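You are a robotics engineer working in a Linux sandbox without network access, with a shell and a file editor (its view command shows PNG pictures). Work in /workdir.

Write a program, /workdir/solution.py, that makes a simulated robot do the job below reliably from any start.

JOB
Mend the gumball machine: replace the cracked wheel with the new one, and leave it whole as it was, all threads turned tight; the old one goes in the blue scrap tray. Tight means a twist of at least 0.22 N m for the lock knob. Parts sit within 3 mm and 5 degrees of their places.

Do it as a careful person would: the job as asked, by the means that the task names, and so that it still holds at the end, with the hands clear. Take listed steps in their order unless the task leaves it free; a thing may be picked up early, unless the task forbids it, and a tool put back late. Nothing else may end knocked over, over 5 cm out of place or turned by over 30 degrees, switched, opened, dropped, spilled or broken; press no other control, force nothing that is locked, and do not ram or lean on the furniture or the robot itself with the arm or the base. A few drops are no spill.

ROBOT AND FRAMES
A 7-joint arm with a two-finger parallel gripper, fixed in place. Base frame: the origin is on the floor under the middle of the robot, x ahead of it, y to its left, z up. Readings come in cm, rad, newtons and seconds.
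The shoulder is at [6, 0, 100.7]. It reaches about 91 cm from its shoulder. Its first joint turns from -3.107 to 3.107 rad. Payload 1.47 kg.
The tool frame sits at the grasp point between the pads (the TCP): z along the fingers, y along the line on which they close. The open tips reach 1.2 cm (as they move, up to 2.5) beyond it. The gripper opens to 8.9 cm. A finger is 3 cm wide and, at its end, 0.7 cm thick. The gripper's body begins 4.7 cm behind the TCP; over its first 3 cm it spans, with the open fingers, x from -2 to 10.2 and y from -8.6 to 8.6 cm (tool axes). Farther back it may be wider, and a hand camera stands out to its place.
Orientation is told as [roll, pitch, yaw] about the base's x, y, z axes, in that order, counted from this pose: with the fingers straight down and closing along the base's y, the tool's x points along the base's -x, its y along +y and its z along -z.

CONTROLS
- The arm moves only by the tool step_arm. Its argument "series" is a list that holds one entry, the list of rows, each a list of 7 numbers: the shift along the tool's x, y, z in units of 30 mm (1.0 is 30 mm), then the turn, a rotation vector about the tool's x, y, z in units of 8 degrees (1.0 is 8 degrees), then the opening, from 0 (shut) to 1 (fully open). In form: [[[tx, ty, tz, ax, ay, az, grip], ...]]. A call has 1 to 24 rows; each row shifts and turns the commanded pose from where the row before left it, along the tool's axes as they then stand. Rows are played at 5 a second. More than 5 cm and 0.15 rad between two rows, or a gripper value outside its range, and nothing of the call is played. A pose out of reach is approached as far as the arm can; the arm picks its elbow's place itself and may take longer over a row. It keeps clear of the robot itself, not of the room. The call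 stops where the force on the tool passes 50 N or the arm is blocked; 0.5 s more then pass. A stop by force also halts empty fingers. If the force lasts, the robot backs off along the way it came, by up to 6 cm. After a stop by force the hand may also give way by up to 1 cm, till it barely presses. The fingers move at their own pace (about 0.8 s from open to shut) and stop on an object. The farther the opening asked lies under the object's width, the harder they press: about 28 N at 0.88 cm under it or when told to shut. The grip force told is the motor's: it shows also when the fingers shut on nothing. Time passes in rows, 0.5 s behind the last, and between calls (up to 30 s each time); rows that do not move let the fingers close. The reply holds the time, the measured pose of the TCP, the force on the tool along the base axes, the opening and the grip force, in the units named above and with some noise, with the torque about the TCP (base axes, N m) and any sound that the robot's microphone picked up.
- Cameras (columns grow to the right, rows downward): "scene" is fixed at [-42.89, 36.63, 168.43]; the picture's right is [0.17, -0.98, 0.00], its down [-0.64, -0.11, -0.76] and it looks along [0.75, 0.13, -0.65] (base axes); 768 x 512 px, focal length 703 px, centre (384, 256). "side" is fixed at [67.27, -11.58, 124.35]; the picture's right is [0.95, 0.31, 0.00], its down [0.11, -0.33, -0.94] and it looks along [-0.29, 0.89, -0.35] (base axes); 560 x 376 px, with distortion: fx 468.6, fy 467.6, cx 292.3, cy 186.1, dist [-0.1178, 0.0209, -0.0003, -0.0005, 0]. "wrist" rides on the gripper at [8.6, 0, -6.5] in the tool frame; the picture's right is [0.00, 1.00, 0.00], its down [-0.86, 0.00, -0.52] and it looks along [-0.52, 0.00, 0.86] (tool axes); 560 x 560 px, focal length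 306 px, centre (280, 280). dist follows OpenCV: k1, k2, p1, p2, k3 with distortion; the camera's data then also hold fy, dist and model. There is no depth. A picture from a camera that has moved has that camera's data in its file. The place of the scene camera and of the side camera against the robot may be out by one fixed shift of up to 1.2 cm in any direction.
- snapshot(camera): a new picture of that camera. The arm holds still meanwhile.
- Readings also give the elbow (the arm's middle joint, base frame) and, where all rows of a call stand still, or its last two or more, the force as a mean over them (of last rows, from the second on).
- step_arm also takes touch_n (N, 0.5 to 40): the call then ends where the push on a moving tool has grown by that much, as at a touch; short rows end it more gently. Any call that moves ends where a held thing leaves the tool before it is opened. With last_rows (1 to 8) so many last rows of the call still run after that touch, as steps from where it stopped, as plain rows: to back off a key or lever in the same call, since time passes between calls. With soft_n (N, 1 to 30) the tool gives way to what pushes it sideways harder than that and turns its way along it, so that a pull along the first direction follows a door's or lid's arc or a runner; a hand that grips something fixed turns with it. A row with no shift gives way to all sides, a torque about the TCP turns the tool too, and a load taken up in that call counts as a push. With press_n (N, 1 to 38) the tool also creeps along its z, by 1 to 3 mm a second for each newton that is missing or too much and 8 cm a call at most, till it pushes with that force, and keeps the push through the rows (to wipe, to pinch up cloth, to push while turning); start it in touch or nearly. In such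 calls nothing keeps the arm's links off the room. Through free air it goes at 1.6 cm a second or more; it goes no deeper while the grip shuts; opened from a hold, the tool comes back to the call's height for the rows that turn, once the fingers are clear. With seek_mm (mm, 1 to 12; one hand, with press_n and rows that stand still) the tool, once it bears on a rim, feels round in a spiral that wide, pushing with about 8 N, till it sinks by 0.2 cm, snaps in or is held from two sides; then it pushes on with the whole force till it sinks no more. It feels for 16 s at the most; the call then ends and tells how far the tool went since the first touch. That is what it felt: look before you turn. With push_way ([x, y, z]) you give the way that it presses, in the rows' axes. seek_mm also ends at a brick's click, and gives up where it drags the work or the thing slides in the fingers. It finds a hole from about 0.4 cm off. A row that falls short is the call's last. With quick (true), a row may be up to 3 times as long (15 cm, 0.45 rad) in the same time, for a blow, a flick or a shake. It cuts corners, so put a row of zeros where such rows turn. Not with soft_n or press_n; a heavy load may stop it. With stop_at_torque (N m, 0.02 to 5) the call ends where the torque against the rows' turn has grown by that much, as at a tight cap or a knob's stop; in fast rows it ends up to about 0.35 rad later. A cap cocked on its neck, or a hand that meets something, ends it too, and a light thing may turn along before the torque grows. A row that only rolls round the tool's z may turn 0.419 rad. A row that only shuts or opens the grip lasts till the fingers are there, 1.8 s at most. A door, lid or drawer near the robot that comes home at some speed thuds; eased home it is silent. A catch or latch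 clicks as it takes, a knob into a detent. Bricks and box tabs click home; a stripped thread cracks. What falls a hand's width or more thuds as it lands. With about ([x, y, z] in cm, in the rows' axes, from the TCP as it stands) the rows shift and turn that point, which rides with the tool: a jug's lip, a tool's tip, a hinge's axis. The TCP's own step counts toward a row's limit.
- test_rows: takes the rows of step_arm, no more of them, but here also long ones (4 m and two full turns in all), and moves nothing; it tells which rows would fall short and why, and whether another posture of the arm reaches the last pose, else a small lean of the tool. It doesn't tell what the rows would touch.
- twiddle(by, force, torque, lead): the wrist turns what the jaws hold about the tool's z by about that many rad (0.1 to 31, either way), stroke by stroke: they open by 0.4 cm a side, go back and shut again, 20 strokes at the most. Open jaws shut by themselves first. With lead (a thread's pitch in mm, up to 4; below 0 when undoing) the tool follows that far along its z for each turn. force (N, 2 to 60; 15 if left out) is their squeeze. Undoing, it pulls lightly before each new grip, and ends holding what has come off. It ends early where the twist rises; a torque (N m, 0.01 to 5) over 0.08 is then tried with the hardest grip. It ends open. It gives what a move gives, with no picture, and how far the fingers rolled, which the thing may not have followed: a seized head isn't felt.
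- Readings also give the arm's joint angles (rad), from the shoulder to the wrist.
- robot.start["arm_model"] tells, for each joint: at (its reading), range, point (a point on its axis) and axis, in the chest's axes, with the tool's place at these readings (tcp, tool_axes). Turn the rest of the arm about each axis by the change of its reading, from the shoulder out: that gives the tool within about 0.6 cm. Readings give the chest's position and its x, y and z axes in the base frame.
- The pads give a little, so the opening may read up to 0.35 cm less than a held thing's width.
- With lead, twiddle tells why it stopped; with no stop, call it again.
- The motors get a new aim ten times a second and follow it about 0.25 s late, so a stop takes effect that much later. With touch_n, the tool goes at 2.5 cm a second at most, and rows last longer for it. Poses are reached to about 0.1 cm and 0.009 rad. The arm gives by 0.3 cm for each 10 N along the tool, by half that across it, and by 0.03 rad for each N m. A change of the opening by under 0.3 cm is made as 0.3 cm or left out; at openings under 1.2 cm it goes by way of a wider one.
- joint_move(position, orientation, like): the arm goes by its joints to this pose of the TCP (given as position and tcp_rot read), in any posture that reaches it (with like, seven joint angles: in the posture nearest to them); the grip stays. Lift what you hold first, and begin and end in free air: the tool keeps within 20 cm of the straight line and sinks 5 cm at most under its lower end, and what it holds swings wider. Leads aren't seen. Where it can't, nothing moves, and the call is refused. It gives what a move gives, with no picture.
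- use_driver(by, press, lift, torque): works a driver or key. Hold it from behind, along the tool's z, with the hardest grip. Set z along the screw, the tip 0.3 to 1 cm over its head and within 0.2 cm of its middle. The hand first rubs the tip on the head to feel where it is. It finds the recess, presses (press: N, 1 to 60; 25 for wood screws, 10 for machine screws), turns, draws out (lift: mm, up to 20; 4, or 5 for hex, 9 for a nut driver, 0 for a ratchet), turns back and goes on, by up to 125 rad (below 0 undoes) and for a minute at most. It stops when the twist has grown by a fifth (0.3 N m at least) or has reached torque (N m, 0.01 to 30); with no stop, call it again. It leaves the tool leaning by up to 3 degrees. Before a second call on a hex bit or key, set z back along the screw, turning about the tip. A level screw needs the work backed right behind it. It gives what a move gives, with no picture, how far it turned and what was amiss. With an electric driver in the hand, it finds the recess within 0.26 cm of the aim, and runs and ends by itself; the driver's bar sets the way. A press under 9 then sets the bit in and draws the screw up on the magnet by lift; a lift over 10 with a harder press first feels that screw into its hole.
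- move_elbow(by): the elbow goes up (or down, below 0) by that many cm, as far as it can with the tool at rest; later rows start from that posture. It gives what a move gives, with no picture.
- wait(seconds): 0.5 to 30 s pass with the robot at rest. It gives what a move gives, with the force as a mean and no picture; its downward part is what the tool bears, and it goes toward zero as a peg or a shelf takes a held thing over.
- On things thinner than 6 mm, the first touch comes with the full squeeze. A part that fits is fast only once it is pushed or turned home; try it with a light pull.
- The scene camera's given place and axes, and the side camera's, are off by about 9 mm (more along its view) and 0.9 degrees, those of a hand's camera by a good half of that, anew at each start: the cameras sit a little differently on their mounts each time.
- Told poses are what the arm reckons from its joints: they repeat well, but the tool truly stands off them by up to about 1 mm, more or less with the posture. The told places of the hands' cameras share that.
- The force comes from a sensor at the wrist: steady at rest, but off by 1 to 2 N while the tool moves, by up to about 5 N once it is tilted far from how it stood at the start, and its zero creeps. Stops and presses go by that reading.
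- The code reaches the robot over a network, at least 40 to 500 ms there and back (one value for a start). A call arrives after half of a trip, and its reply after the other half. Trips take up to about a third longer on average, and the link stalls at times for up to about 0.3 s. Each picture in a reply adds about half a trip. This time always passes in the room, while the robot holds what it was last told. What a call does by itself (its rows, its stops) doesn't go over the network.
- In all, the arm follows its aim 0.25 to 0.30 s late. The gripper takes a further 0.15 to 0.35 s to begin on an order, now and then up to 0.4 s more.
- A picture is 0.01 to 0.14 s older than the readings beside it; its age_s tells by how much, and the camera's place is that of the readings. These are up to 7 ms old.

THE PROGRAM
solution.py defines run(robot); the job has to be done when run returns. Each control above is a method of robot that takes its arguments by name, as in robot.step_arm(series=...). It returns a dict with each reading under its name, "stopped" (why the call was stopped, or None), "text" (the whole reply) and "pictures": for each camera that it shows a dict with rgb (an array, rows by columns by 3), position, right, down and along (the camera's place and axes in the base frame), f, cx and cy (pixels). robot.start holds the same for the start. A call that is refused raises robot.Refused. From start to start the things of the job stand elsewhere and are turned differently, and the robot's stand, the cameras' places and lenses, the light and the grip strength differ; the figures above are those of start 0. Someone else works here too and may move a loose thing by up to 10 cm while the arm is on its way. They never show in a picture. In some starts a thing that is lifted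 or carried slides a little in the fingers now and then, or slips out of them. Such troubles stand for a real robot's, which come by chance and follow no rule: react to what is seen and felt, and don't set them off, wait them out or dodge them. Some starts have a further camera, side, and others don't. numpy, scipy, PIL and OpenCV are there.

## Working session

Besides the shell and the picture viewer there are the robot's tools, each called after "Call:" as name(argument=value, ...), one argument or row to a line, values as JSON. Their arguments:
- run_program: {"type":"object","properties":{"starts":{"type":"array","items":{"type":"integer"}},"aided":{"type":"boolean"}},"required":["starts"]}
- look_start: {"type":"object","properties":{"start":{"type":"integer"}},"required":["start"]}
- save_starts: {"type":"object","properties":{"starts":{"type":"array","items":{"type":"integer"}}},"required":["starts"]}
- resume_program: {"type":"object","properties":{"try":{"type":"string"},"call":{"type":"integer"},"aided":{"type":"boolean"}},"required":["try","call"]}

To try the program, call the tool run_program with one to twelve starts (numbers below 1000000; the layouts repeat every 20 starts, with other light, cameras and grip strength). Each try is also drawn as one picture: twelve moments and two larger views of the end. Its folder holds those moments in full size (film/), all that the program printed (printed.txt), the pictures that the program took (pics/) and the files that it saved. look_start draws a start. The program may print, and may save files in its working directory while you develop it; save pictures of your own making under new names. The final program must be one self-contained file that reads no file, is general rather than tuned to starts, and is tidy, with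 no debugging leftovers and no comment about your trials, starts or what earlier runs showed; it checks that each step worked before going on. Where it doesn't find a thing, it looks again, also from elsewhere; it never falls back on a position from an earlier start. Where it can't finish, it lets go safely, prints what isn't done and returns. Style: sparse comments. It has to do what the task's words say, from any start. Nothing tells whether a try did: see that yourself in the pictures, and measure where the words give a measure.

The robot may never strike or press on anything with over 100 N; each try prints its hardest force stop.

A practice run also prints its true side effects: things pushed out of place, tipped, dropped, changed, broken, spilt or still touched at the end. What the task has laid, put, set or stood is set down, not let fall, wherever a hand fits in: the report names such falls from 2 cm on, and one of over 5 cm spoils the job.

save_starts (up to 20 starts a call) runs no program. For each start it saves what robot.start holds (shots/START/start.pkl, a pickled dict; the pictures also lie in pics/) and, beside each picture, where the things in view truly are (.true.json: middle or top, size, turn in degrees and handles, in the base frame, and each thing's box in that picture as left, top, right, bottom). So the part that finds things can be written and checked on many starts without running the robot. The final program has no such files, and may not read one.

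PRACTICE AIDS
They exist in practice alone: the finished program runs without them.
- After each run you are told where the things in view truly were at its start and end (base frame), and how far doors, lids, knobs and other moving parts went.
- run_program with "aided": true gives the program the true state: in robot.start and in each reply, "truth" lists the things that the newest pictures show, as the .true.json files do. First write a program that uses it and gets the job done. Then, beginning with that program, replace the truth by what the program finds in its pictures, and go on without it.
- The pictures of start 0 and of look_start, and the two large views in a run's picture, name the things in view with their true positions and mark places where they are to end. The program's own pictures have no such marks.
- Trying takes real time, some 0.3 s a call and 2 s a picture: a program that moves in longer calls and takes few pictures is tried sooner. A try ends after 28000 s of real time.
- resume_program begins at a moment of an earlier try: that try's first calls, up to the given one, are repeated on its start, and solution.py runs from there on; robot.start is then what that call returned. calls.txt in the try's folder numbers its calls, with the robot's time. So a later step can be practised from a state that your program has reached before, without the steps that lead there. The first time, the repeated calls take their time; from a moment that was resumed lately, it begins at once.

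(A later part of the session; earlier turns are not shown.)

```bash
cd /workdir && wc -l src/*.py dev/tail.py && cat src/a_head.py src/b_parts.py
```

```text
  104 src/a_head.py
   81 src/b_parts.py
  288 src/c_vision.py
  108 src/d_arm.py
   63 src/e_table.py
  564 src/f_job.py
   75 dev/tail.py
 1283 total
"""Mend the gumball machine: strip it down to the wheel, swap that, and build it up again.

Lengths are in cm. A part's own frame has its origin in the middle of its underside.
"""
from dataclasses import dataclass, field

import cv2
import numpy as np
from scipy.optimize import least_squares
from scipy.spatial.transform import Rotation

UP = np.array([0.0, 0.0, 1.0])
FINGERS_DOWN = np.diag([-1.0, 1.0, -1.0])
SHOULDER = np.array([6.0, 0.0, 100.7])
USUAL_TABLE = 74.0
FULL_OPENING = 8.9


class Trouble(Exception):
    """A step did not work."""


def length(v):
    return np.linalg.norm(v, axis=-1)


def unit(v):
    return v / (length(v)[..., None] + 1e-12)


def turn(vector):
    return Rotation.from_rotvec(vector).as_matrix()


def turn_vector(matrix):
    return Rotation.from_matrix(matrix).as_rotvec()


def wrap(angle, period=2 * np.pi):
    return (angle + period / 2) % period - period / 2


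def radial(angle):
    return np.stack([np.cos(angle), np.sin(angle), np.zeros_like(angle)], -1)


def bearing(v):
    return np.arctan2(v[..., 1], v[..., 0])


def apart(a, b):
    """Distance as seen from above."""
    return length((a - b)[..., :2])


def righting(axis):
    """The least turn that stands this axis upright."""
    return turn(unit(np.cross(axis, UP)) * np.arccos(np.clip(axis[2], -1, 1)))


def lattice(middle, radius, step, rise=0.0):
    """Places within a radius of the middle, and up to a rise above and below it."""
    across = np.arange(-int(radius / step), int(radius / step) + 1) * step
    heights = np.arange(-int(rise / step), int(rise / step) + 1) * step
    offsets = np.stack(np.meshgrid(across, across, heights), -1).reshape(-1, 3)
    return middle + offsets[length(offsets[:, :2]) <= radius]


def fingertip(width):
    """How far the fingertips reach beyond the TCP at this opening."""
    return np.interp(width, [0, 2, 3.5, 5.1, 7, 8.9], [2.55, 2.55, 2.46, 2.27, 1.85, 1.21])


@dataclass
class Pose:
    """Where a thing is, and how well the pictures bear that out."""
    place: np.ndarray
    axes: np.ndarray = field(default_factory=lambda: np.eye(3))
    score: float = 0.0

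    def moved(self, step):
        return Pose(self.place + step[:3], turn(step[3:6]) @ self.axes)

    def shifted(self, shift):
        return Pose(self.place + shift, self.axes)

    def carry(self, points):
        return points @ self.axes.T + self.place

    def inverse(self):
        return Pose(-self.place @ self.axes, self.axes.T)

    def __matmul__(self, other):
        return Pose(self.carry(other.place), self.axes @ other.axes)

    @property
    def yaw(self):
        return float(bearing(righting(self.axes[:, 2]) @ self.axes[:, 0]))

    @property
    def lean(self):
        return float(np.arccos(np.clip(self.axes[2, 2], -1, 1)))


# ---------------------------------------------------------------- the parts

@dataclass
class Shape:
    """A round body: profiles and sharp rims of (r, z), solid tubes (outer r, inner r, z, z), and holes."""
    profiles: list
    rims: list
    solids: list
    holes: tuple = None

    def plus(self, other, height):
        return Shape(self.profiles + [[(r, z + height) for r, z in line] for line in other.profiles],
                     self.rims + [(r, z + height) for r, z in other.rims],
                     self.solids + [(a, b, c + height, d + height) for a, b, c, d in other.solids])

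    def plain(self):
        return Shape(self.profiles, self.rims, self.solids)


def disc_with_hub(radius, thick, hub, top, holes):
    return Shape([[(radius, 0), (radius, thick)], [(hub, thick), (hub, top)]],
                 [(radius, 0), (radius, thick), (hub, top), (0.3, top)],
                 [(radius, 0, 0, thick), (hub, 0, thick - 0.1, top)], (*holes, thick))


RIM, ROD_TOP = 7.4, 19.4
BODY = Shape([[(5.76, 0.05), (5.76, 0.6), (5.14, 1.5), (4.74, 2.7), (4.61, 3.9), (4.58, 5.1), (4.58, RIM)],
              [(0.26, 8.6), (0.26, ROD_TOP - 0.1)]],
             [(5.76, 0.05), (4.58, RIM), (4.18, RIM)],
             [(5.76, 0, 0, 0.6), (5.4, 0, 0, 1.1), (5.14, 0, 0, 1.5), (4.92, 0, 0, 2.1), (4.74, 0, 0, 2.7),
              (4.58, 0, 0, 4.6), (4.58, 4.18, 4.5, RIM)])
WHEEL = disc_with_hub(3.5, 0.69, 1.09, 1.98, (3, 2.3, 0.82))
BAFFLE = disc_with_hub(3.99, 0.3, 0.87, 1.7, (4, 2.2, 0.93))
GLOBE = Shape([[(5.28 * np.cos(a), 4.27 + 5.28 * np.sin(a)) for a in np.linspace(-0.7, 1.05, 15)],
               [(2.59, 8.9), (2.59, 9.78)]], [(2.59, 9.78), (3.96, 0)], [])
LID = Shape([[(2.96, 0), (2.96, 0.6), (2.85, 0.8), (2.6, 0.92), (1.24, 1.2)], [(1.24, 1.2), (1.24, 2.08)]],
            [(2.96, 0), (1.24, 2.08), (0.3, 2.08)],
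            [(2.96, 0, 0, 0.6), (2.6, 0, 0, 0.92), (1.24, 0, 0.8, 2.08)])
KNOB = Shape([[(1.34, 0.38), (1.34, 1.69)]], [(1.34, 0.38), (1.34, 1.69)], [(1.34, 0, 0.38, 1.69)])


@dataclass(eq=False)
class Part:
    """A loose part. The fingers take it by a hub, with the hand tilted so that the rod can pass it."""
    name: str
    shape: Shape
    radius: float
    height: float
    seat: float
    hub: float
    opening: float
    tilt: float
    hold: tuple
    pose: Pose = None
    seated: bool = True
    home_yaw: float = 0.0

    @property
    def period(self):
        return 2 * np.pi / self.shape.holes[0] if self.shape.holes else 2 * np.pi

    def grip(self, place, yaw):
        """The hand's pose for taking the part at a place."""
        return Pose(place + self.hold[0] * radial(yaw) + self.hold[1] * UP, hand_axes(yaw, self.tilt))


def hand_axes(yaw, tilt):
    """The fingers point down and, by the tilt, forward along the yaw; the camera is behind them."""
    return turn(yaw * UP) @ turn([0, -tilt, 0]) @ FINGERS_DOWN


def list_parts():
    wheel = (WHEEL, 3.5, 2.0, 4.6, 2.16, 3.3, 0.663, (-0.66, 3.73))
    return [Part("lock knob", KNOB, 1.4, 2.0, 18.4, 2.67, 4.4, 0.0, (0.0, 2.8)),
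            Part("lid", LID, 3.0, 2.1, 16.3, 2.5, 4.2, 0.26, (-0.15, 4.08)),
            Part("globe", GLOBE, 5.3, 9.8, 7.0, 5.15, 7.0, 0.35, (-0.45, 11.3)),
            Part("baffle plate", BAFFLE, 4.0, 1.7, 6.7, 1.77, 3.2, 0.663, (-0.66, 3.36)),
            Part("cracked wheel", *wheel),
            Part("new wheel", *wheel, seated=False)]
```

```bash
cd /workdir && cat src/d_arm.py src/e_table.py
```

```text
# ---------------------------------------------------------------- the arm

class Arm:
    def __init__(self, robot):
        self.robot, self.mount = robot, np.zeros(6)
        self.note(robot.start)
        self.aim, self.opening = self.pose, min(self.width, FULL_OPENING)

    def note(self, reply):
        axes = Rotation.from_euler("xyz", reply["tcp_rot"]).as_matrix() @ FINGERS_DOWN
        self.pose = Pose(np.array(reply["position"], float), axes)
        self.width, self.joints, self.stopped = reply["width"], reply["joint angles"], reply["stopped"]
        self.force, self.twist = np.array(reply["contact_force"], float), reply["moment"][2]

    def use(self, control, **arguments):
        """Call a control that leaves the hand at a pose of its own choosing."""
        self.note(getattr(self.robot, control)(**arguments))
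        self.aim = self.pose

    def play(self, rows, **options):
        grip = float(self.opening / FULL_OPENING)
        self.note(self.robot.step_arm(series=[[[*map(float, row), grip] for row in rows]], **options))

    def line(self, goal, step=4.0, swing=0.13, **options):
        """Go straight to a pose; tells whether the hand got there."""
        shift, spin = goal.place - self.aim.place, turn_vector(self.aim.axes.T @ goal.axes)
        count = int(max(1, np.ceil(length(shift) / step), np.ceil(length(spin) / swing)))
        rows = [np.r_[shift @ self.aim.axes @ turn(spin * k / count) / 3, np.degrees(spin) / 8] / count
                for k in range(count)]
        for first in range(0, count, 24):
            self.play(rows[first:first + 24], **options)
            if self.stopped:
                break
        miss, skew = self.pose.place - goal.place, turn_vector(self.pose.axes @ goal.axes.T)
        if self.stopped or length(miss) > 0.35 or length(skew) > 0.03:
            self.aim = self.pose
            return not self.stopped and length(miss) < 0.8 and length(skew) < 0.06
        self.aim = goal.moved(np.r_[miss * min(0.5, length(shift) / 30), skew * min(0.5, length(spin))])
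        return True

    def to_height(self, z, step=2.5, **options):
        return self.line(self.aim.shifted((z - self.aim.place[2]) * UP), step, **options)

    def roll(self, angle, swing):
        """Turn about the fingers' axis, clockwise as seen from behind them."""
        count = int(min(24, np.ceil(abs(angle) / swing + 1e-6)))
        self.play([(0, 0, 0, 0, 0, np.degrees(angle) / 8 / count)] * count)
        self.aim = self.pose if self.stopped else Pose(self.aim.place, self.aim.axes @ turn(angle * UP))

    def rest(self, rows=2, **options):
        self.play(np.zeros((rows, 6)), **options)

    def jaws(self, opening):
        self.opening = opening
        self.rest()

    def feel_for_hole(self):
        self.rest(4, press_n=3, seek_mm=4, push_way=[float(x) for x in -self.pose.axes[2]])
        self.aim = self.pose

    def look(self):
        self.rest()
        return View(self.robot.snapshot(camera="wrist")["pictures"]["wrist"], self.mount, self.pose, self.width)

    def look_from_afar(self):
        return View(self.robot.snapshot(camera="scene")["pictures"]["scene"])


EASY_REACH, FULL_REACH, LEAST_REACH = 60.5, 63.4, 23.0


def stretch(places, axes):
    """How far the wrist stands from the shoulder."""
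    way = places - 24.7 * axes[:, 2] - SHOULDER
    along = way @ axes[:, 2]
    return np.hypot(along, np.sqrt((way ** 2).sum(-1) - along ** 2) - 7.6)


def within_reach(pose):
    """The pose, with the hand leaning back toward the shoulder if need be."""
    hinge = np.cross(radial(bearing(pose.place - SHOULDER)), UP)
    for lean in np.arange(0, 0.7, 0.03):
        axes = turn(lean * hinge) @ pose.axes
        if stretch(pose.place, axes) < EASY_REACH:
            break
    return Pose(pose.place, axes)


def looking_at(point, distance, elevation, swing, tilt):
    """The hand's pose with its camera at a distance from a point, swung round from the shoulder's side."""
    yaw = bearing(point - SHOULDER) - swing
    eye = point + distance * (np.sin(elevation) * UP - np.cos(elevation) * radial(yaw))
    axes = hand_axes(yaw, tilt)
    return Pose(eye - axes @ (8.6, 0, -6.5), axes)


def hand_balls(width):
    """Balls (x, y, z, r) that cover the hand, in the tool's frame."""
    tip, half = fingertip(width), width / 2
    balls = [(0, 0, -16, 4.2), (0, 0, -21, 4.5), (0, 0, -26, 6.0), (9, 0, -8, 2.0), (5.5, 0, -10, 2.3),
             (-3.8, 0, -10, 2.4)]
    for side in (-1, 1):
        balls += [(x, side * (half + 0.3), tip - 0.6, 0.65) for x in (-1, 0, 1)]
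        balls += [(0, side * (half + 0.4), tip - 2.4, 1.5), (0, side * (half + 1.2), tip - 5, 1.7),
                  (0, side * (half + 2.6), -6, 1.9), (0, side * 2.4, -7.3, 2.8), (0, side * 1.5, -11.5, 3.9)]
    return np.array(balls)


# ---------------------------------------------------------------- room on the table

def gap(points, radii, columns):
    """The least room between balls, along the last axis but one, and columns (x, y, top, r)."""
    if not len(columns):
        return np.full(points.shape[:-2], 99.0)
    aside = np.maximum(apart(points[..., None, :], columns[:, :3]) - columns[:, 3], 0)
    above = np.maximum(points[..., 2:] - columns[:, 2], 0)
    return (np.hypot(aside, above).min(-1) - radii).min(-1)


class Table:
    """A map of where the table top is bare."""
    STEP, HALF, TALLEST = 0.5, 110, 27.0

    def __init__(self, middle):
        self.middle = middle
        across = np.arange(-self.HALF, self.HALF + 1) * self.STEP
        self.cells = middle + np.stack(np.meshgrid(across, across, [0.0]), -1)[:, :, 0]
        self.bare = np.zeros(self.cells.shape[:2], bool)
        self.margins = self.walls = np.zeros(self.bare.shape, np.float32)

    def add(self, view, columns):
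        """Take in the plain stretches that have the colour of the table round the machine, and join it."""
        seen = view.sees(self.cells) & (length(self.cells - view.eye) < 75)
        for x, y, top, radius in columns:
            foot = np.array([x, y, self.middle[2]])
            tube = (radius + 0.3, 0, 0, top - foot[2] + 0.3)
            seen[seen] = ~hidden(self.cells[seen] - foot, view.eye - foot, [tube])
        uv = view.project(self.cells)
        colours = sample(view.smooth, uv) + 1
        light = colours.mean(-1)
        steepness = sample(cv2.dilate(view.steepness, np.ones((5, 5))), uv)
        plain = seen & (steepness < 2.2 * view.grain + 0.012 * light)
        seeds = plain & (self.bare | (apart(self.cells, self.middle) < 10.5))
        if seeds.sum() < 20:
            return
        tint = colours / light[..., None]
        plain &= (light > 0.5 * np.median(light[seeds])) & (length(tint - np.median(tint[seeds], 0)) < 0.2)
        plain = cv2.morphologyEx(plain.astype(np.uint8), cv2.MORPH_OPEN, np.ones((5, 5)))
        labels = cv2.connectedComponents(plain, connectivity=4)[1]
        votes = np.bincount(labels[seeds], minlength=labels.max() + 1)
        self.bare |= (votes[labels] >= 15) & (labels > 0)

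    def finish(self, columns):
        """Known things may leave; whatever else lies beyond the machine is taken to be tall."""
        under = (apart(self.cells[..., None, :], columns[:, :3]) < columns[:, 3] + 1.5).any(-1)
        top = cv2.morphologyEx((self.bare | under).astype(np.uint8), cv2.MORPH_CLOSE, np.ones((5, 5)))
        beyond = (self.cells - self.middle) @ radial(bearing(self.middle - SHOULDER)) > 8
        self.margins, self.walls = (self.STEP * cv2.distanceTransform(free, cv2.DIST_L2, 5)
                                    for free in (top, top | ~beyond))

    def read(self, layer, points):
        return sample(layer, (points - self.middle)[..., :2] / self.STEP + self.HALF)

    def wall_gap(self, points, radii):
        above = np.maximum(points[..., 2] - self.middle[2] - self.TALLEST, 0)
        return (np.hypot(self.read(self.walls, points), above) - radii).min(-1)

    def spots(self, radius):
        return self.cells[::2, ::2][self.margins[::2, ::2] > radius]
```

```bash
cd /workdir && cat src/f_job.py
```

```text
# ---------------------------------------------------------------- the job

SEEN = 0.42
CRUISE = 12.0
TRAY_FLOOR = 0.4
# The hand's yaw, counted back from the bearing of its place; the last joint's stop lies near zero.
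SWINGS = np.radians(np.arange(15, 116, 5))
# Views of the machine: distance, elevation, swing and tilt.
SURVEY = [(38, 1.05, 0.4, 0.1), (32, 1.1, 1.9, 0.0), (25, 0.6, 1.75, 0.6), (25, 0.5, 0.5, 0.66), (24, 1.15, 0.9, 0.05)]


class Slipped(Trouble):
    """The part has left the fingers."""


class Job:
    def __init__(self, robot):
        self.robot, self.arm = robot, Arm(robot)
        self.parts = list_parts()
        self.knob, self.lid, self.globe, self.baffle, self.old, self.new = self.parts
        self.machine = self.tray = self.table = None
        self.held = self.hold = None

    # What stands where.

    def on_machine(self, height):
        return self.machine.place + height * UP

    def machine_shape(self):
        shape = BODY
        for part in (self.lid, self.knob):
            if part.seated:
                shape = shape.plus(part.shape, part.seat)
        return shape

    def columns(self, skip=()):
        """The known things as upright columns (x, y, top, r)."""
        columns = [(*self.on_machine(RIM), 7.5), (*self.on_machine(ROD_TOP), 0.3)]
        if self.tray:
            corners = self.tray.carry(5.0 * radial(np.pi / 4 * np.arange(1, 8, 2)) + 2.2 * UP)
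            columns += [(*corner, 3.0) for corner in corners] + [(*self.tray.carry(2.2 * UP), 6.0)]
        for part in self.parts:
            if part is not self.held and part not in skip and (part.seated or part.pose):
                foot = self.on_machine(part.seat) if part.seated else part.pose.place
                columns.append((*(foot + part.height * UP), part.radius))
        return np.array(columns)

    def note_machine(self, view):
        """Measure the machine anew in a picture; tells whether it was there."""
        for radius in (1.0, 13.0):
            pose = search_near(view, self.machine_shape(), self.machine.place, radius)
            if pose.score > SEEN:
                self.machine = pose
                return True
        return False

    def note_part(self, view, part, radius):
        """Measure a part on the table anew, within a radius of where it was."""
        middle = np.r_[part.pose.place[:2], self.machine.place[2]]
        places = lattice(middle, radius, view.step_at(middle))
        places = places[gap(places[:, None], part.radius - 2.5, self.columns([part])) > 0]
        pose = search(view, part.shape, places, axes=turn(part.pose.yaw * UP))
        if pose.score > SEEN:
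            part.pose = pose
        return pose.score > SEEN

    def note_tray(self, view):
        tray = find_tray(view, self.machine.place[2], self.tray.place, 22)
        self.tray = tray or self.tray
        return tray is not None

    def note_hold(self, view):
        """Measure how the held part sits: between the pads it can slide, pitch and spin."""
        part, hand = self.held, self.arm.pose
        pose = hand @ self.hold
        x, y, z = hand.axes.T
        lever = pose.place - hand.carry((0.6, 0, 2.0))
        freedom = np.array([[*(0.3 * x), 0, 0, 0], [*(0.3 * z), 0, 0, 0], [*(0.03 * y), 0, 0, 0],
                            [*np.cross(0.05 * y, lever), *(0.05 * y)], [0, 0, 0, *(0.01 * np.cross(y, UP))],
                            [0, 0, 0, *(0.1 * pose.axes[:, 2])]])
        found = fit([view], part.shape, pose, freedom)
        if found.score < SEEN:
            slides = lattice(np.zeros(3), 1.5, 0.08) @ (x, z, y)
            pitched = [pose.moved(pitch * freedom[3]) for pitch in np.arange(-8, 8.1, 1)]
            found = best_of([found] + [search(view, part.shape, start.place + slides, freedom, start.axes, 1)
                                       for start in pitched])
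        if found.score > 0.6 * SEEN:
            self.hold = hand.inverse() @ found

    def hunt(self, name, near, notice):
        """Look down on the table from one place after another, till a thing is noticed."""
        ring = self.machine.place + 17 * radial(bearing(self.machine.place - SHOULDER) + np.radians([90, 150, 230, 40]))
        for point, swing in [(near, 0.5), (near, 1.6), *zip(ring, (0.5, 1.0, 0.5, 1.4))]:
            if notice(self.view_from(looking_at(np.r_[point[:2], self.machine.place[2]], 38, 1.05, swing, 0.1))):
                return
        if not notice(self.arm.look_from_afar()):
            raise Trouble(f"the {name} is not to be seen")

    # Choosing poses and ways.

    def merit(self, part, places, yaw, columns, lift):
        """How well the hand can take or leave a part at places; below -5 it cannot."""
        grip, balls = part.grip(np.zeros(3), yaw), hand_balls(part.opening)
        points = places[..., None, :] + grip.carry(balls[:, :3])
        room = gap(points, balls[:, 3], columns)
        low, high = (stretch(places + grip.place + rise * UP, grip.axes) for rise in (0, lift))
        swing = wrap(bearing(places - SHOULDER) - yaw)
        return (np.minimum(room, 2.5) + 0.3 * np.minimum(self.table.wall_gap(points, balls[:, 3]), 2.5)
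                - 0.3 * np.maximum(high - EASY_REACH + 2, 0) - 0.15 * np.maximum(LEAST_REACH + 6 - low, 0)
                - 0.4 * np.abs(swing - (0.7 if part.tilt else 1.6))
                - 20 * ((room < 0.3) | (high > FULL_REACH) | (low < LEAST_REACH)
                        | (swing < SWINGS[0] - 0.04) | (swing > SWINGS[-1] + 0.04)))

    def yaws_at(self, part, place, phase=None):
        """The yaws for the hand at a place on the table or, with None, on the machine, and their merits."""
        if place is None:
            place, lift = self.on_machine(part.seat), ROD_TOP + 1 - part.seat
            columns = self.columns([other for other in self.parts if other.seated or other is part])[2:]
        else:
            lift, columns = 5.0, self.columns([part])
            if part is self.old:
                columns = columns[apart(columns[:, :3], self.tray.place) > 5.1]
        yaws = bearing(place - SHOULDER) - SWINGS
        if phase is not None:
            yaws += wrap(phase - yaws[0], SWINGS[1] - SWINGS[0])
        return yaws, np.array([self.merit(part, place, yaw, columns, lift) for yaw in yaws])

    def askew(self, part, yaw):
        """The cost of leaving a part turned otherwise than it was."""
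        weight = 0 if part is self.knob else 12 if part.shape.holes else 1
        return weight * np.minimum(np.abs(wrap(yaw - part.home_yaw, part.period)), 0.3)

    def best_yaw(self, part, yaws, merits):
        if merits.max() < -10:
            raise Trouble(f"there is no room for the hand at the {part.name}")
        return yaws[merits.argmax()]

    def plan_spots(self):
        """Spots and yaws for the parts still to be laid aside, which leave room for the work in between."""
        work = []
        for part, place in ((self.globe, None), (self.old, None), (self.old, self.tray.place),
                            (self.new, self.new.pose.place)):
            yaws, merits = self.yaws_at(part, place)
            work.append((part, part.grip(self.on_machine(part.seat) if place is None else place, yaws[merits.argmax()])))
        columns, plan = self.columns(), {}
        for part in (self.globe, self.baffle, self.lid, self.knob):
            if not part.seated and part is not self.held:
                continue
            spots = self.table.spots(part.radius + 0.8)
            spots = spots[gap(spots[:, None], part.radius, columns) > 1.0]
            if not len(spots):
                continue
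            worth = (np.minimum(gap(spots[:, None], part.radius, columns), 3) * 0.6
                     + np.minimum(self.table.read(self.table.margins, spots) - part.radius, 4) * 0.6
                     - 0.04 * apart(spots, self.machine.place))
            for other, hand in work:
                balls = hand_balls(other.opening)
                room = [gap(hand.carry(balls[:, :3]), balls[:, 3], np.r_[spot + part.height * UP, part.radius][None])
                        for spot in spots]
                worth += 1.5 * np.minimum(np.array(room) - 2.5, 0)
            yaws = np.radians(np.arange(-90, 90, 10))
            merits = np.array([worth + self.merit(part, spots, yaw, columns, 5.0) for yaw in yaws])
            k, j = np.unravel_index(merits.argmax(), merits.shape)
            if merits[k, j] > -10:
                plan[part] = spots[j], yaws[k]
                columns = np.vstack([columns, np.r_[spots[j] + part.height * UP, part.radius]])
                work.append((part, part.grip(spots[j], yaws[k])))
        return plan

    def room_at(self, hand, columns):
        balls = hand_balls(max(self.arm.width, self.arm.opening))
        room = gap(hand.carry(balls[:, :3]), balls[:, 3], columns)
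        if self.held:
            pose = hand @ self.hold
            under = pose.place - self.held.radius * np.sin(pose.lean) * UP
            room = min(room, gap(under[None], 0, columns + (0, 0, 0, self.held.radius)))
        return float(room)

    def move(self, goal, step=4.0):
        if not self.arm.line(goal, min(step, 2.5) if self.held else step):
            self.check_grip()
            raise Trouble(f"the arm did not get where it should ({self.arm.stopped})")

    def travel(self, goal):
        """Go up, across and down, no higher than it takes to clear the things on the table."""
        start, columns = self.arm.aim, self.columns()
        need = min(2.5, self.room_at(start, columns) - 0.1, self.room_at(goal, columns) - 0.1)
        for height in min(start.place[2], goal.place[2]) + np.arange(0, 30, 1.0):
            a, b = (end if end.place[2] >= height - 0.01 else within_reach(end.shifted((height - end.place[2]) * UP))
                    for end in (start, goal))
            way = np.r_[b.place - a.place, turn_vector(b.axes @ a.axes.T)]
            if all(self.room_at(a.moved(t * way), columns) >= need for t in np.linspace(0, 1, 40)):
                break
        for pose in ([a] if a is not start else []) + [b] + ([goal] if b is not goal else []):
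            self.move(pose)

    def view_from(self, hand):
        while self.room_at(within_reach(hand), self.columns()) < 0.9:
            hand = hand.shifted(0.5 * UP)
        self.travel(within_reach(hand))
        return self.arm.look()

    def carrying(self, place, yaw):
        """The hand's pose that has the held part upright at a place."""
        axes = hand_axes(yaw, self.held.tilt)
        axes = righting(axes @ self.hold.axes[:, 2]) @ axes
        return Pose(place - axes @ self.hold.place, axes)

    def view_machine(self, part, yaw):
        """Look at the machine from just above its top, with the hand turned as for a part."""
        for back in (9 * part.tilt, 9 * part.tilt + 6):
            place = self.on_machine(ROD_TOP + 1.2) - back * radial(yaw)
            if self.held:
                view = self.view_from(self.carrying(place, yaw))
            else:
                view = self.view_from(Pose(place + 5.5 * UP, hand_axes(yaw, part.tilt)))
            if self.note_machine(view):
                return view
        self.hunt("machine", self.machine.place, self.note_machine)
        return self.view_machine(part, yaw)

    # Finding everything.

    def sight_machine(self):
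        """A first place for the machine, with the hand's camera above it."""
        arm, shape = self.arm, self.machine_shape()
        afar = View(self.robot.start["pictures"]["scene"])
        for sweep in (0.8, 0.3, 1.3, -0.2):
            guess = find_machine(afar, shape, [USUAL_TABLE], 0.35)
            point = guess.place if guess.score > 0.3 else SHOULDER * (1, 1, 0) + 55 * radial(sweep) + USUAL_TABLE * UP
            hand = within_reach(looking_at(point + 9 * UP, *SURVEY[0]))
            try:
                arm.use("joint_move", position=hand.place.tolist(),
                        orientation=Rotation.from_matrix(hand.axes @ FINGERS_DOWN).as_euler("xyz").tolist(),
                        like=[float(bearing(point - SHOULDER)), 0.0, 0.0, 1.6, 0.0, 1.6, SURVEY[0][2] - np.pi])
            except self.robot.Refused:
                self.move(hand)
            view = arm.look()
            self.machine = find_machine(view, shape, USUAL_TABLE + np.arange(-3, 3.1, 0.3), 0.22)
            if self.machine.score > SEEN:
                return afar, view
            afar = arm.look_from_afar()
        raise Trouble("the machine is not to be seen")

    def survey(self):
        shape = self.machine_shape()
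        afar, first = self.sight_machine()
        views, sightings, extra = [], [], []
        for k, spec in enumerate(SURVEY):
            view = self.view_from(looking_at(self.on_machine(9), *spec)) if k else first
            pose = fit([view], shape, search_near(view, shape, self.machine.place, 2.0, 1.6), FREE)
            extra.append(view)
            if pose.score > 0.8 * SEEN:
                views.append(view)
                sightings.append(pose)
        if len(views) < 4:
            raise Trouble("the machine could not be measured")
        self.machine = calibrate(views, sightings, shape, self.arm.mount)
        self.machine.axes = np.eye(3)

        def notice_tray(view):
            self.tray = find_tray(view, self.machine.place[2], self.machine.place, 50)
            return self.tray is not None

        if not notice_tray(afar):
            self.hunt("blue tray", self.machine.place, notice_tray)
        between = (self.machine.place + 2 * self.tray.place) / 3
        behind = self.machine.place + 12 * unit(self.machine.place - between)
        extra.append(self.view_from(looking_at(behind + 6 * radial(bearing(behind - SHOULDER)), 38, 1.05, 0.4, 0.1)))
        extra.append(self.view_from(looking_at(between, 42, 1.05, 0.4, 0.1)))
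        self.note_tray(extra[-1])
        self.new.pose = Pose(between)
        if not self.note_part(extra[-1], self.new, 30):
            self.hunt("new wheel", between, lambda view: self.note_part(view, self.new, 40))
        self.table = Table(self.machine.place)
        for view in extra:
            view.aim(self.arm.mount)
            self.table.add(view, self.columns())
        self.table.finish(self.columns())

    # Taking and leaving parts.

    def check_grip(self):
        if self.held and self.arm.width < 0.5 * self.held.hub:
            part, self.held = self.held, None
            part.pose = self.arm.pose @ self.hold
            raise Slipped(f"the {part.name} slipped out of the fingers")

    def reach_for(self, part):
        """Bring the open fingers round a part's hub."""
        arm = self.arm
        arm.opening = part.opening
        for _ in range(5):
            if part.seated:
                yaw = self.best_yaw(part, *self.yaws_at(part, None))
                view = self.view_machine(part, yaw)
                part.pose = Pose(self.on_machine(part.seat), part.pose.axes if part.pose else np.eye(3))
                if part.shape.holes:
                    part.pose.axes = self.see_seated(view, part).axes
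                top = self.on_machine(ROD_TOP + 2.5) - 2 * part.tilt * radial(yaw)
                if part is not self.knob:
                    top = part.grip(self.on_machine(0), yaw).place * (1, 1, 0) + (top[2] + 2.5) * UP
                    self.travel(within_reach(Pose(top, hand_axes(yaw, part.tilt))))
            else:
                yaws, merits = self.yaws_at(part, part.pose.place)
                ends, end_merits = self.yaws_at(part, None)
                merits += (end_merits - self.askew(part, part.pose.yaw + ends - yaws[:, None])).max(1)
                yaw, was = self.best_yaw(part, yaws, merits), part.pose.place
                high = part.grip(was + max(CRUISE - part.hold[1] + 3, 4) * UP - 6 * part.tilt * radial(yaw), yaw)
                view = self.view_from(high)
                if not (self.note_part(view, part, 1.0) or self.note_part(view, part, 13)):
                    self.hunt(part.name, was, lambda view: self.note_part(view, part, 35))
                    continue
                if apart(was, part.pose.place) > 1.5:
                    continue
                self.travel(within_reach(part.grip(part.pose.place + 4.5 * UP, yaw)))
                if not self.note_part(arm.look(), part, 0.6):
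                    continue
            grip = part.grip(part.pose.place, yaw)
            self.move(grip.shifted(min(2.0, FULL_REACH - stretch(grip.place, grip.axes) + 1) * UP), 2.5)
            if arm.line(grip, 0.5, touch_n=5):
                return
            self.withdraw(part)
        raise Trouble(f"the fingers did not get round the {part.name}")

    def see_seated(self, view, part):
        """The pose of a part on the machine, as the picture has it."""
        shape = Shape(part.shape.profiles, part.shape.rims, part.shape.solids
                      + [(a, b, low - part.seat, high - part.seat) for a, b, low, high in BODY.solids[-1:]],
                      part.shape.holes)
        return search(view, shape, lattice(self.on_machine(part.seat), 0.15, 0.1, 0.6), UPRIGHT)

    def withdraw(self, part):
        """Rise straight off a part, with the fingers open."""
        clear = self.on_machine(ROD_TOP + 5.2)[2] if part.seated else self.arm.aim.place[2] + 4.5
        self.move(self.arm.aim.shifted(1.0 * UP), 1.0)
        self.move(within_reach(self.arm.aim.shifted((clear - self.arm.aim.place[2]) * UP)), 2.5)

    def grasp(self, part):
        self.arm.jaws(0.0)
        if abs(self.arm.width - part.hub) > 0.3:
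            self.arm.jaws(part.opening)
            return False
        hold = self.arm.pose.inverse() @ part.pose
        self.held, self.hold = part, Pose(hold.place * (1, 0, 1), hold.axes)
        return True

    def slide(self, z):
        """Go straight up or down to a height, and give way where the rod pushes sideways."""
        arm = self.arm
        free = arm.force
        for _ in range(6):
            if arm.to_height(z, 0.5, touch_n=5) or abs(arm.pose.place[2] - z) < 0.25:
                return True
            self.check_grip()
            arm.rest()
            push = arm.force - free
            arm.line(arm.pose.shifted(np.clip(0.02 * push, -0.15, 0.15)), 0.2)
        return False

    def take(self, part):
        for _ in range(3):
            self.reach_for(part)
            if self.grasp(part):
                break
            self.withdraw(part)
        else:
            raise Trouble(f"the {part.name} could not be gripped")
        if part.seated:
            part.home_yaw = part.pose.yaw
            if not self.slide(self.arm.aim.place[2] + ROD_TOP + 1.2 - part.seat):
                raise Trouble(f"the {part.name} sticks on the rod")
            part.seated = False
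        else:
            self.move(self.arm.aim.shifted(3 * UP), 1.0)
        self.check_grip()

    def release(self):
        part, self.held = self.held, None
        part.pose = self.arm.pose @ self.hold
        self.arm.jaws(part.opening)
        self.withdraw(part)

    def set_down(self, place, yaw):
        """Stand the held part at a place; tells whether it came down as far as that."""
        arm = self.arm
        self.travel(within_reach(self.carrying(place + 4.5 * UP, yaw)))
        self.note_hold(arm.look())
        self.check_grip()
        goal = self.carrying(place, yaw)
        arm.line(goal.shifted(2.6 * UP), 1.0)
        for _ in range(3):
            arm.line(goal.shifted(-0.3 * UP), 0.25, touch_n=2.5)
            self.check_grip()
            if arm.pose.place[2] < goal.place[2] + 0.2:
                self.release()
                return True
        self.move(goal.shifted(4.5 * UP), 1.0)
        return False

    def lay_aside(self, part):
        for _ in range(4):
            plan = self.plan_spots()
            if part not in plan:
                break
            spot, yaw = plan[part]
            if self.set_down(spot, yaw):
                if not self.note_part(self.arm.look(), part, 0.6):
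                    self.hunt(part.name, spot, lambda view: self.note_part(view, part, 35))
                return
            self.table.margins[apart(self.table.cells, spot) < part.radius + 2] = 0
        raise Trouble(f"there is no room to lay the {part.name} aside")

    def scrap(self, part):
        for _ in range(4):
            yaw, was = self.best_yaw(part, *self.yaws_at(part, self.tray.place)), self.tray.place
            view = self.view_from(self.carrying(was + CRUISE * UP - 7 * radial(yaw), yaw))
            if not self.note_tray(view):
                self.hunt("blue tray", was, self.note_tray)
            elif apart(was, self.tray.place) < 2 and self.set_down(self.tray.place + TRAY_FLOOR * UP, yaw):
                return
        raise Trouble(f"the {part.name} could not be laid in the tray")

    def thread(self, part, yaw):
        """Get the held part's bore over the end of the rod."""
        arm = self.arm
        mouth = ROD_TOP - (0.5 if part is self.lid else 0)
        depth = 0.3 if part is self.knob else 0.7
        for attempt in range(5):
            self.travel(within_reach(self.carrying(self.on_machine(ROD_TOP + 1.0), yaw)))
            view = arm.look()
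            self.check_grip()
            self.note_hold(view)
            self.move(self.carrying(self.on_machine(mouth + 0.3), yaw), 0.5)
            end = arm.aim.place[2] - 0.3 - depth
            if not arm.to_height(end, 0.05, touch_n=1.5) and attempt:
                arm.feel_for_hole()
            self.check_grip()
            if arm.pose.place[2] < end + 0.5 * depth:
                return
            self.move(arm.aim.shifted(1.0 * UP), 0.5)
            if attempt:
                self.view_machine(part, yaw)
        raise Trouble(f"the {part.name} does not go on the rod")

    def put_on(self, part):
        arm = self.arm
        phase = part.home_yaw - Pose(np.zeros(3), hand_axes(0.0, part.tilt) @ self.hold.axes).yaw
        yaws, merits = self.yaws_at(part, None, phase)
        yaw = self.best_yaw(part, yaws, merits - self.askew(part, part.home_yaw + yaws - phase))
        self.note_hold(self.view_machine(part, yaw))
        self.check_grip()
        if part is self.globe:
            self.travel(within_reach(self.carrying(self.on_machine(ROD_TOP + 1.0), yaw)))
            self.move(self.carrying(self.on_machine(ROD_TOP - 4), yaw))
            self.move(self.carrying(self.on_machine(RIM + 2), yaw))
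            view = arm.look()
            self.note_hold(view)
            self.move(self.carrying(self.on_machine(RIM + 0.4), yaw), 0.5)
        else:
            self.thread(part, yaw)
        part.seated = True
        if part is self.knob:
            arm.to_height(arm.aim.place[2] - 0.4, 0.05, touch_n=2)
            return
        home = self.carrying(self.on_machine(part.seat), yaw).place[2]
        if not self.slide(home + 0.6) or not (arm.to_height(home - 0.15, 0.1, touch_n=3) or arm.pose.place[2] < home + 0.15):
            arm.feel_for_hole()
        self.check_grip()
        if arm.pose.place[2] > home + 0.25:
            raise Trouble(f"the {part.name} does not go down to its seat")
        self.release()
        part.pose = self.see_seated(self.view_machine(part, yaw), part)

    # The lock knob.

    def centre_on_knob(self, wrist=-1.4, deeper=0.0):
        """With the fingers open, roll the wrist back and stand upright over the rod again."""
        arm = self.arm
        arm.opening = self.knob.opening
        arm.roll(wrist - arm.joints[6], 0.3)
        yaw = Pose(arm.pose.place, arm.pose.axes @ FINGERS_DOWN).yaw
        self.move(Pose(np.r_[self.machine.place[:2], arm.aim.place[2] - deeper], hand_axes(yaw, 0.0)), 0.5)

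    def unscrew(self, knob):
        arm = self.arm
        self.reach_for(knob)
        for _ in range(7):
            arm.use("twiddle", by=-13.5, force=30, lead=-1)
            if arm.width > knob.hub + 0.3:
                self.centre_on_knob()
            rise = min(0.6, arm.pose.place[2] - self.on_machine(knob.seat + knob.hold[1])[2])
            knob.pose = Pose(self.on_machine(knob.seat + rise))
            if not self.grasp(knob):
                raise Trouble("the lock knob could not be gripped")
            start = arm.aim
            if arm.line(start.shifted(1.0 * UP), 0.1, touch_n=5) and arm.width > 0.5 * knob.hub:
                knob.seated = False
                self.move(within_reach(arm.aim.shifted(1.2 * UP)), 0.5)
                return
            self.held = None
            arm.jaws(knob.opening)
            self.move(start, 0.5)
        raise Trouble("the lock knob does not come off")

    def tighten(self):
        arm, self.held = self.arm, None
        for _ in range(6):
            arm.use("twiddle", by=13.5, force=20, lead=1, torque=0.3)
            seized = arm.stopped
            self.centre_on_knob()
            if seized:
                break
        grip = self.on_machine(self.knob.seat + self.knob.hold[1])[2]
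        for deeper in (0.6, 0.0, 0.6, 0.0):
            self.centre_on_knob(-2.0, arm.aim.place[2] - grip + deeper)
            slack = arm.twist
            arm.jaws(0.0)
            arm.roll(1.6, 0.07)
            twists = []
            for _ in range(12):
                arm.roll(0.07, 0.08)
                twists.append(arm.twist - slack)
            arm.jaws(self.knob.opening)
            if not deeper and max(twists) > 0.26:
                break
        self.centre_on_knob()
        self.withdraw(self.knob)
        if max(twists) < 0.23:
            raise Trouble("the lock knob is not tight")

    # The whole job.

    def shift(self, part, fetch, leave):
        for _ in range(4):
            try:
                fetch(part)
                return leave(part)
            except Slipped as trouble:
                print(trouble)
                part.seated, fetch = False, self.take
                self.hunt(part.name, part.pose.place, lambda view: self.note_part(view, part, 35))
        raise Trouble(f"the {part.name} keeps slipping")

    def mend(self):
        self.survey()
        self.shift(self.knob, self.unscrew, self.lay_aside)
        for part in (self.lid, self.globe, self.baffle):
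            self.shift(part, self.take, self.lay_aside)
        self.shift(self.old, self.take, self.scrap)
        self.new.home_yaw = self.old.home_yaw
        for part in (self.new, self.baffle, self.globe, self.lid, self.knob):
            self.shift(part, self.take, self.put_on)
        self.tighten()
        self.view_from(looking_at(self.on_machine(9), *SURVEY[0]))


def run(robot):
    job = Job(robot)
    try:
        job.mend()
        print("The machine is mended.")
    except Trouble as trouble:
        print("Not done:", trouble)
```

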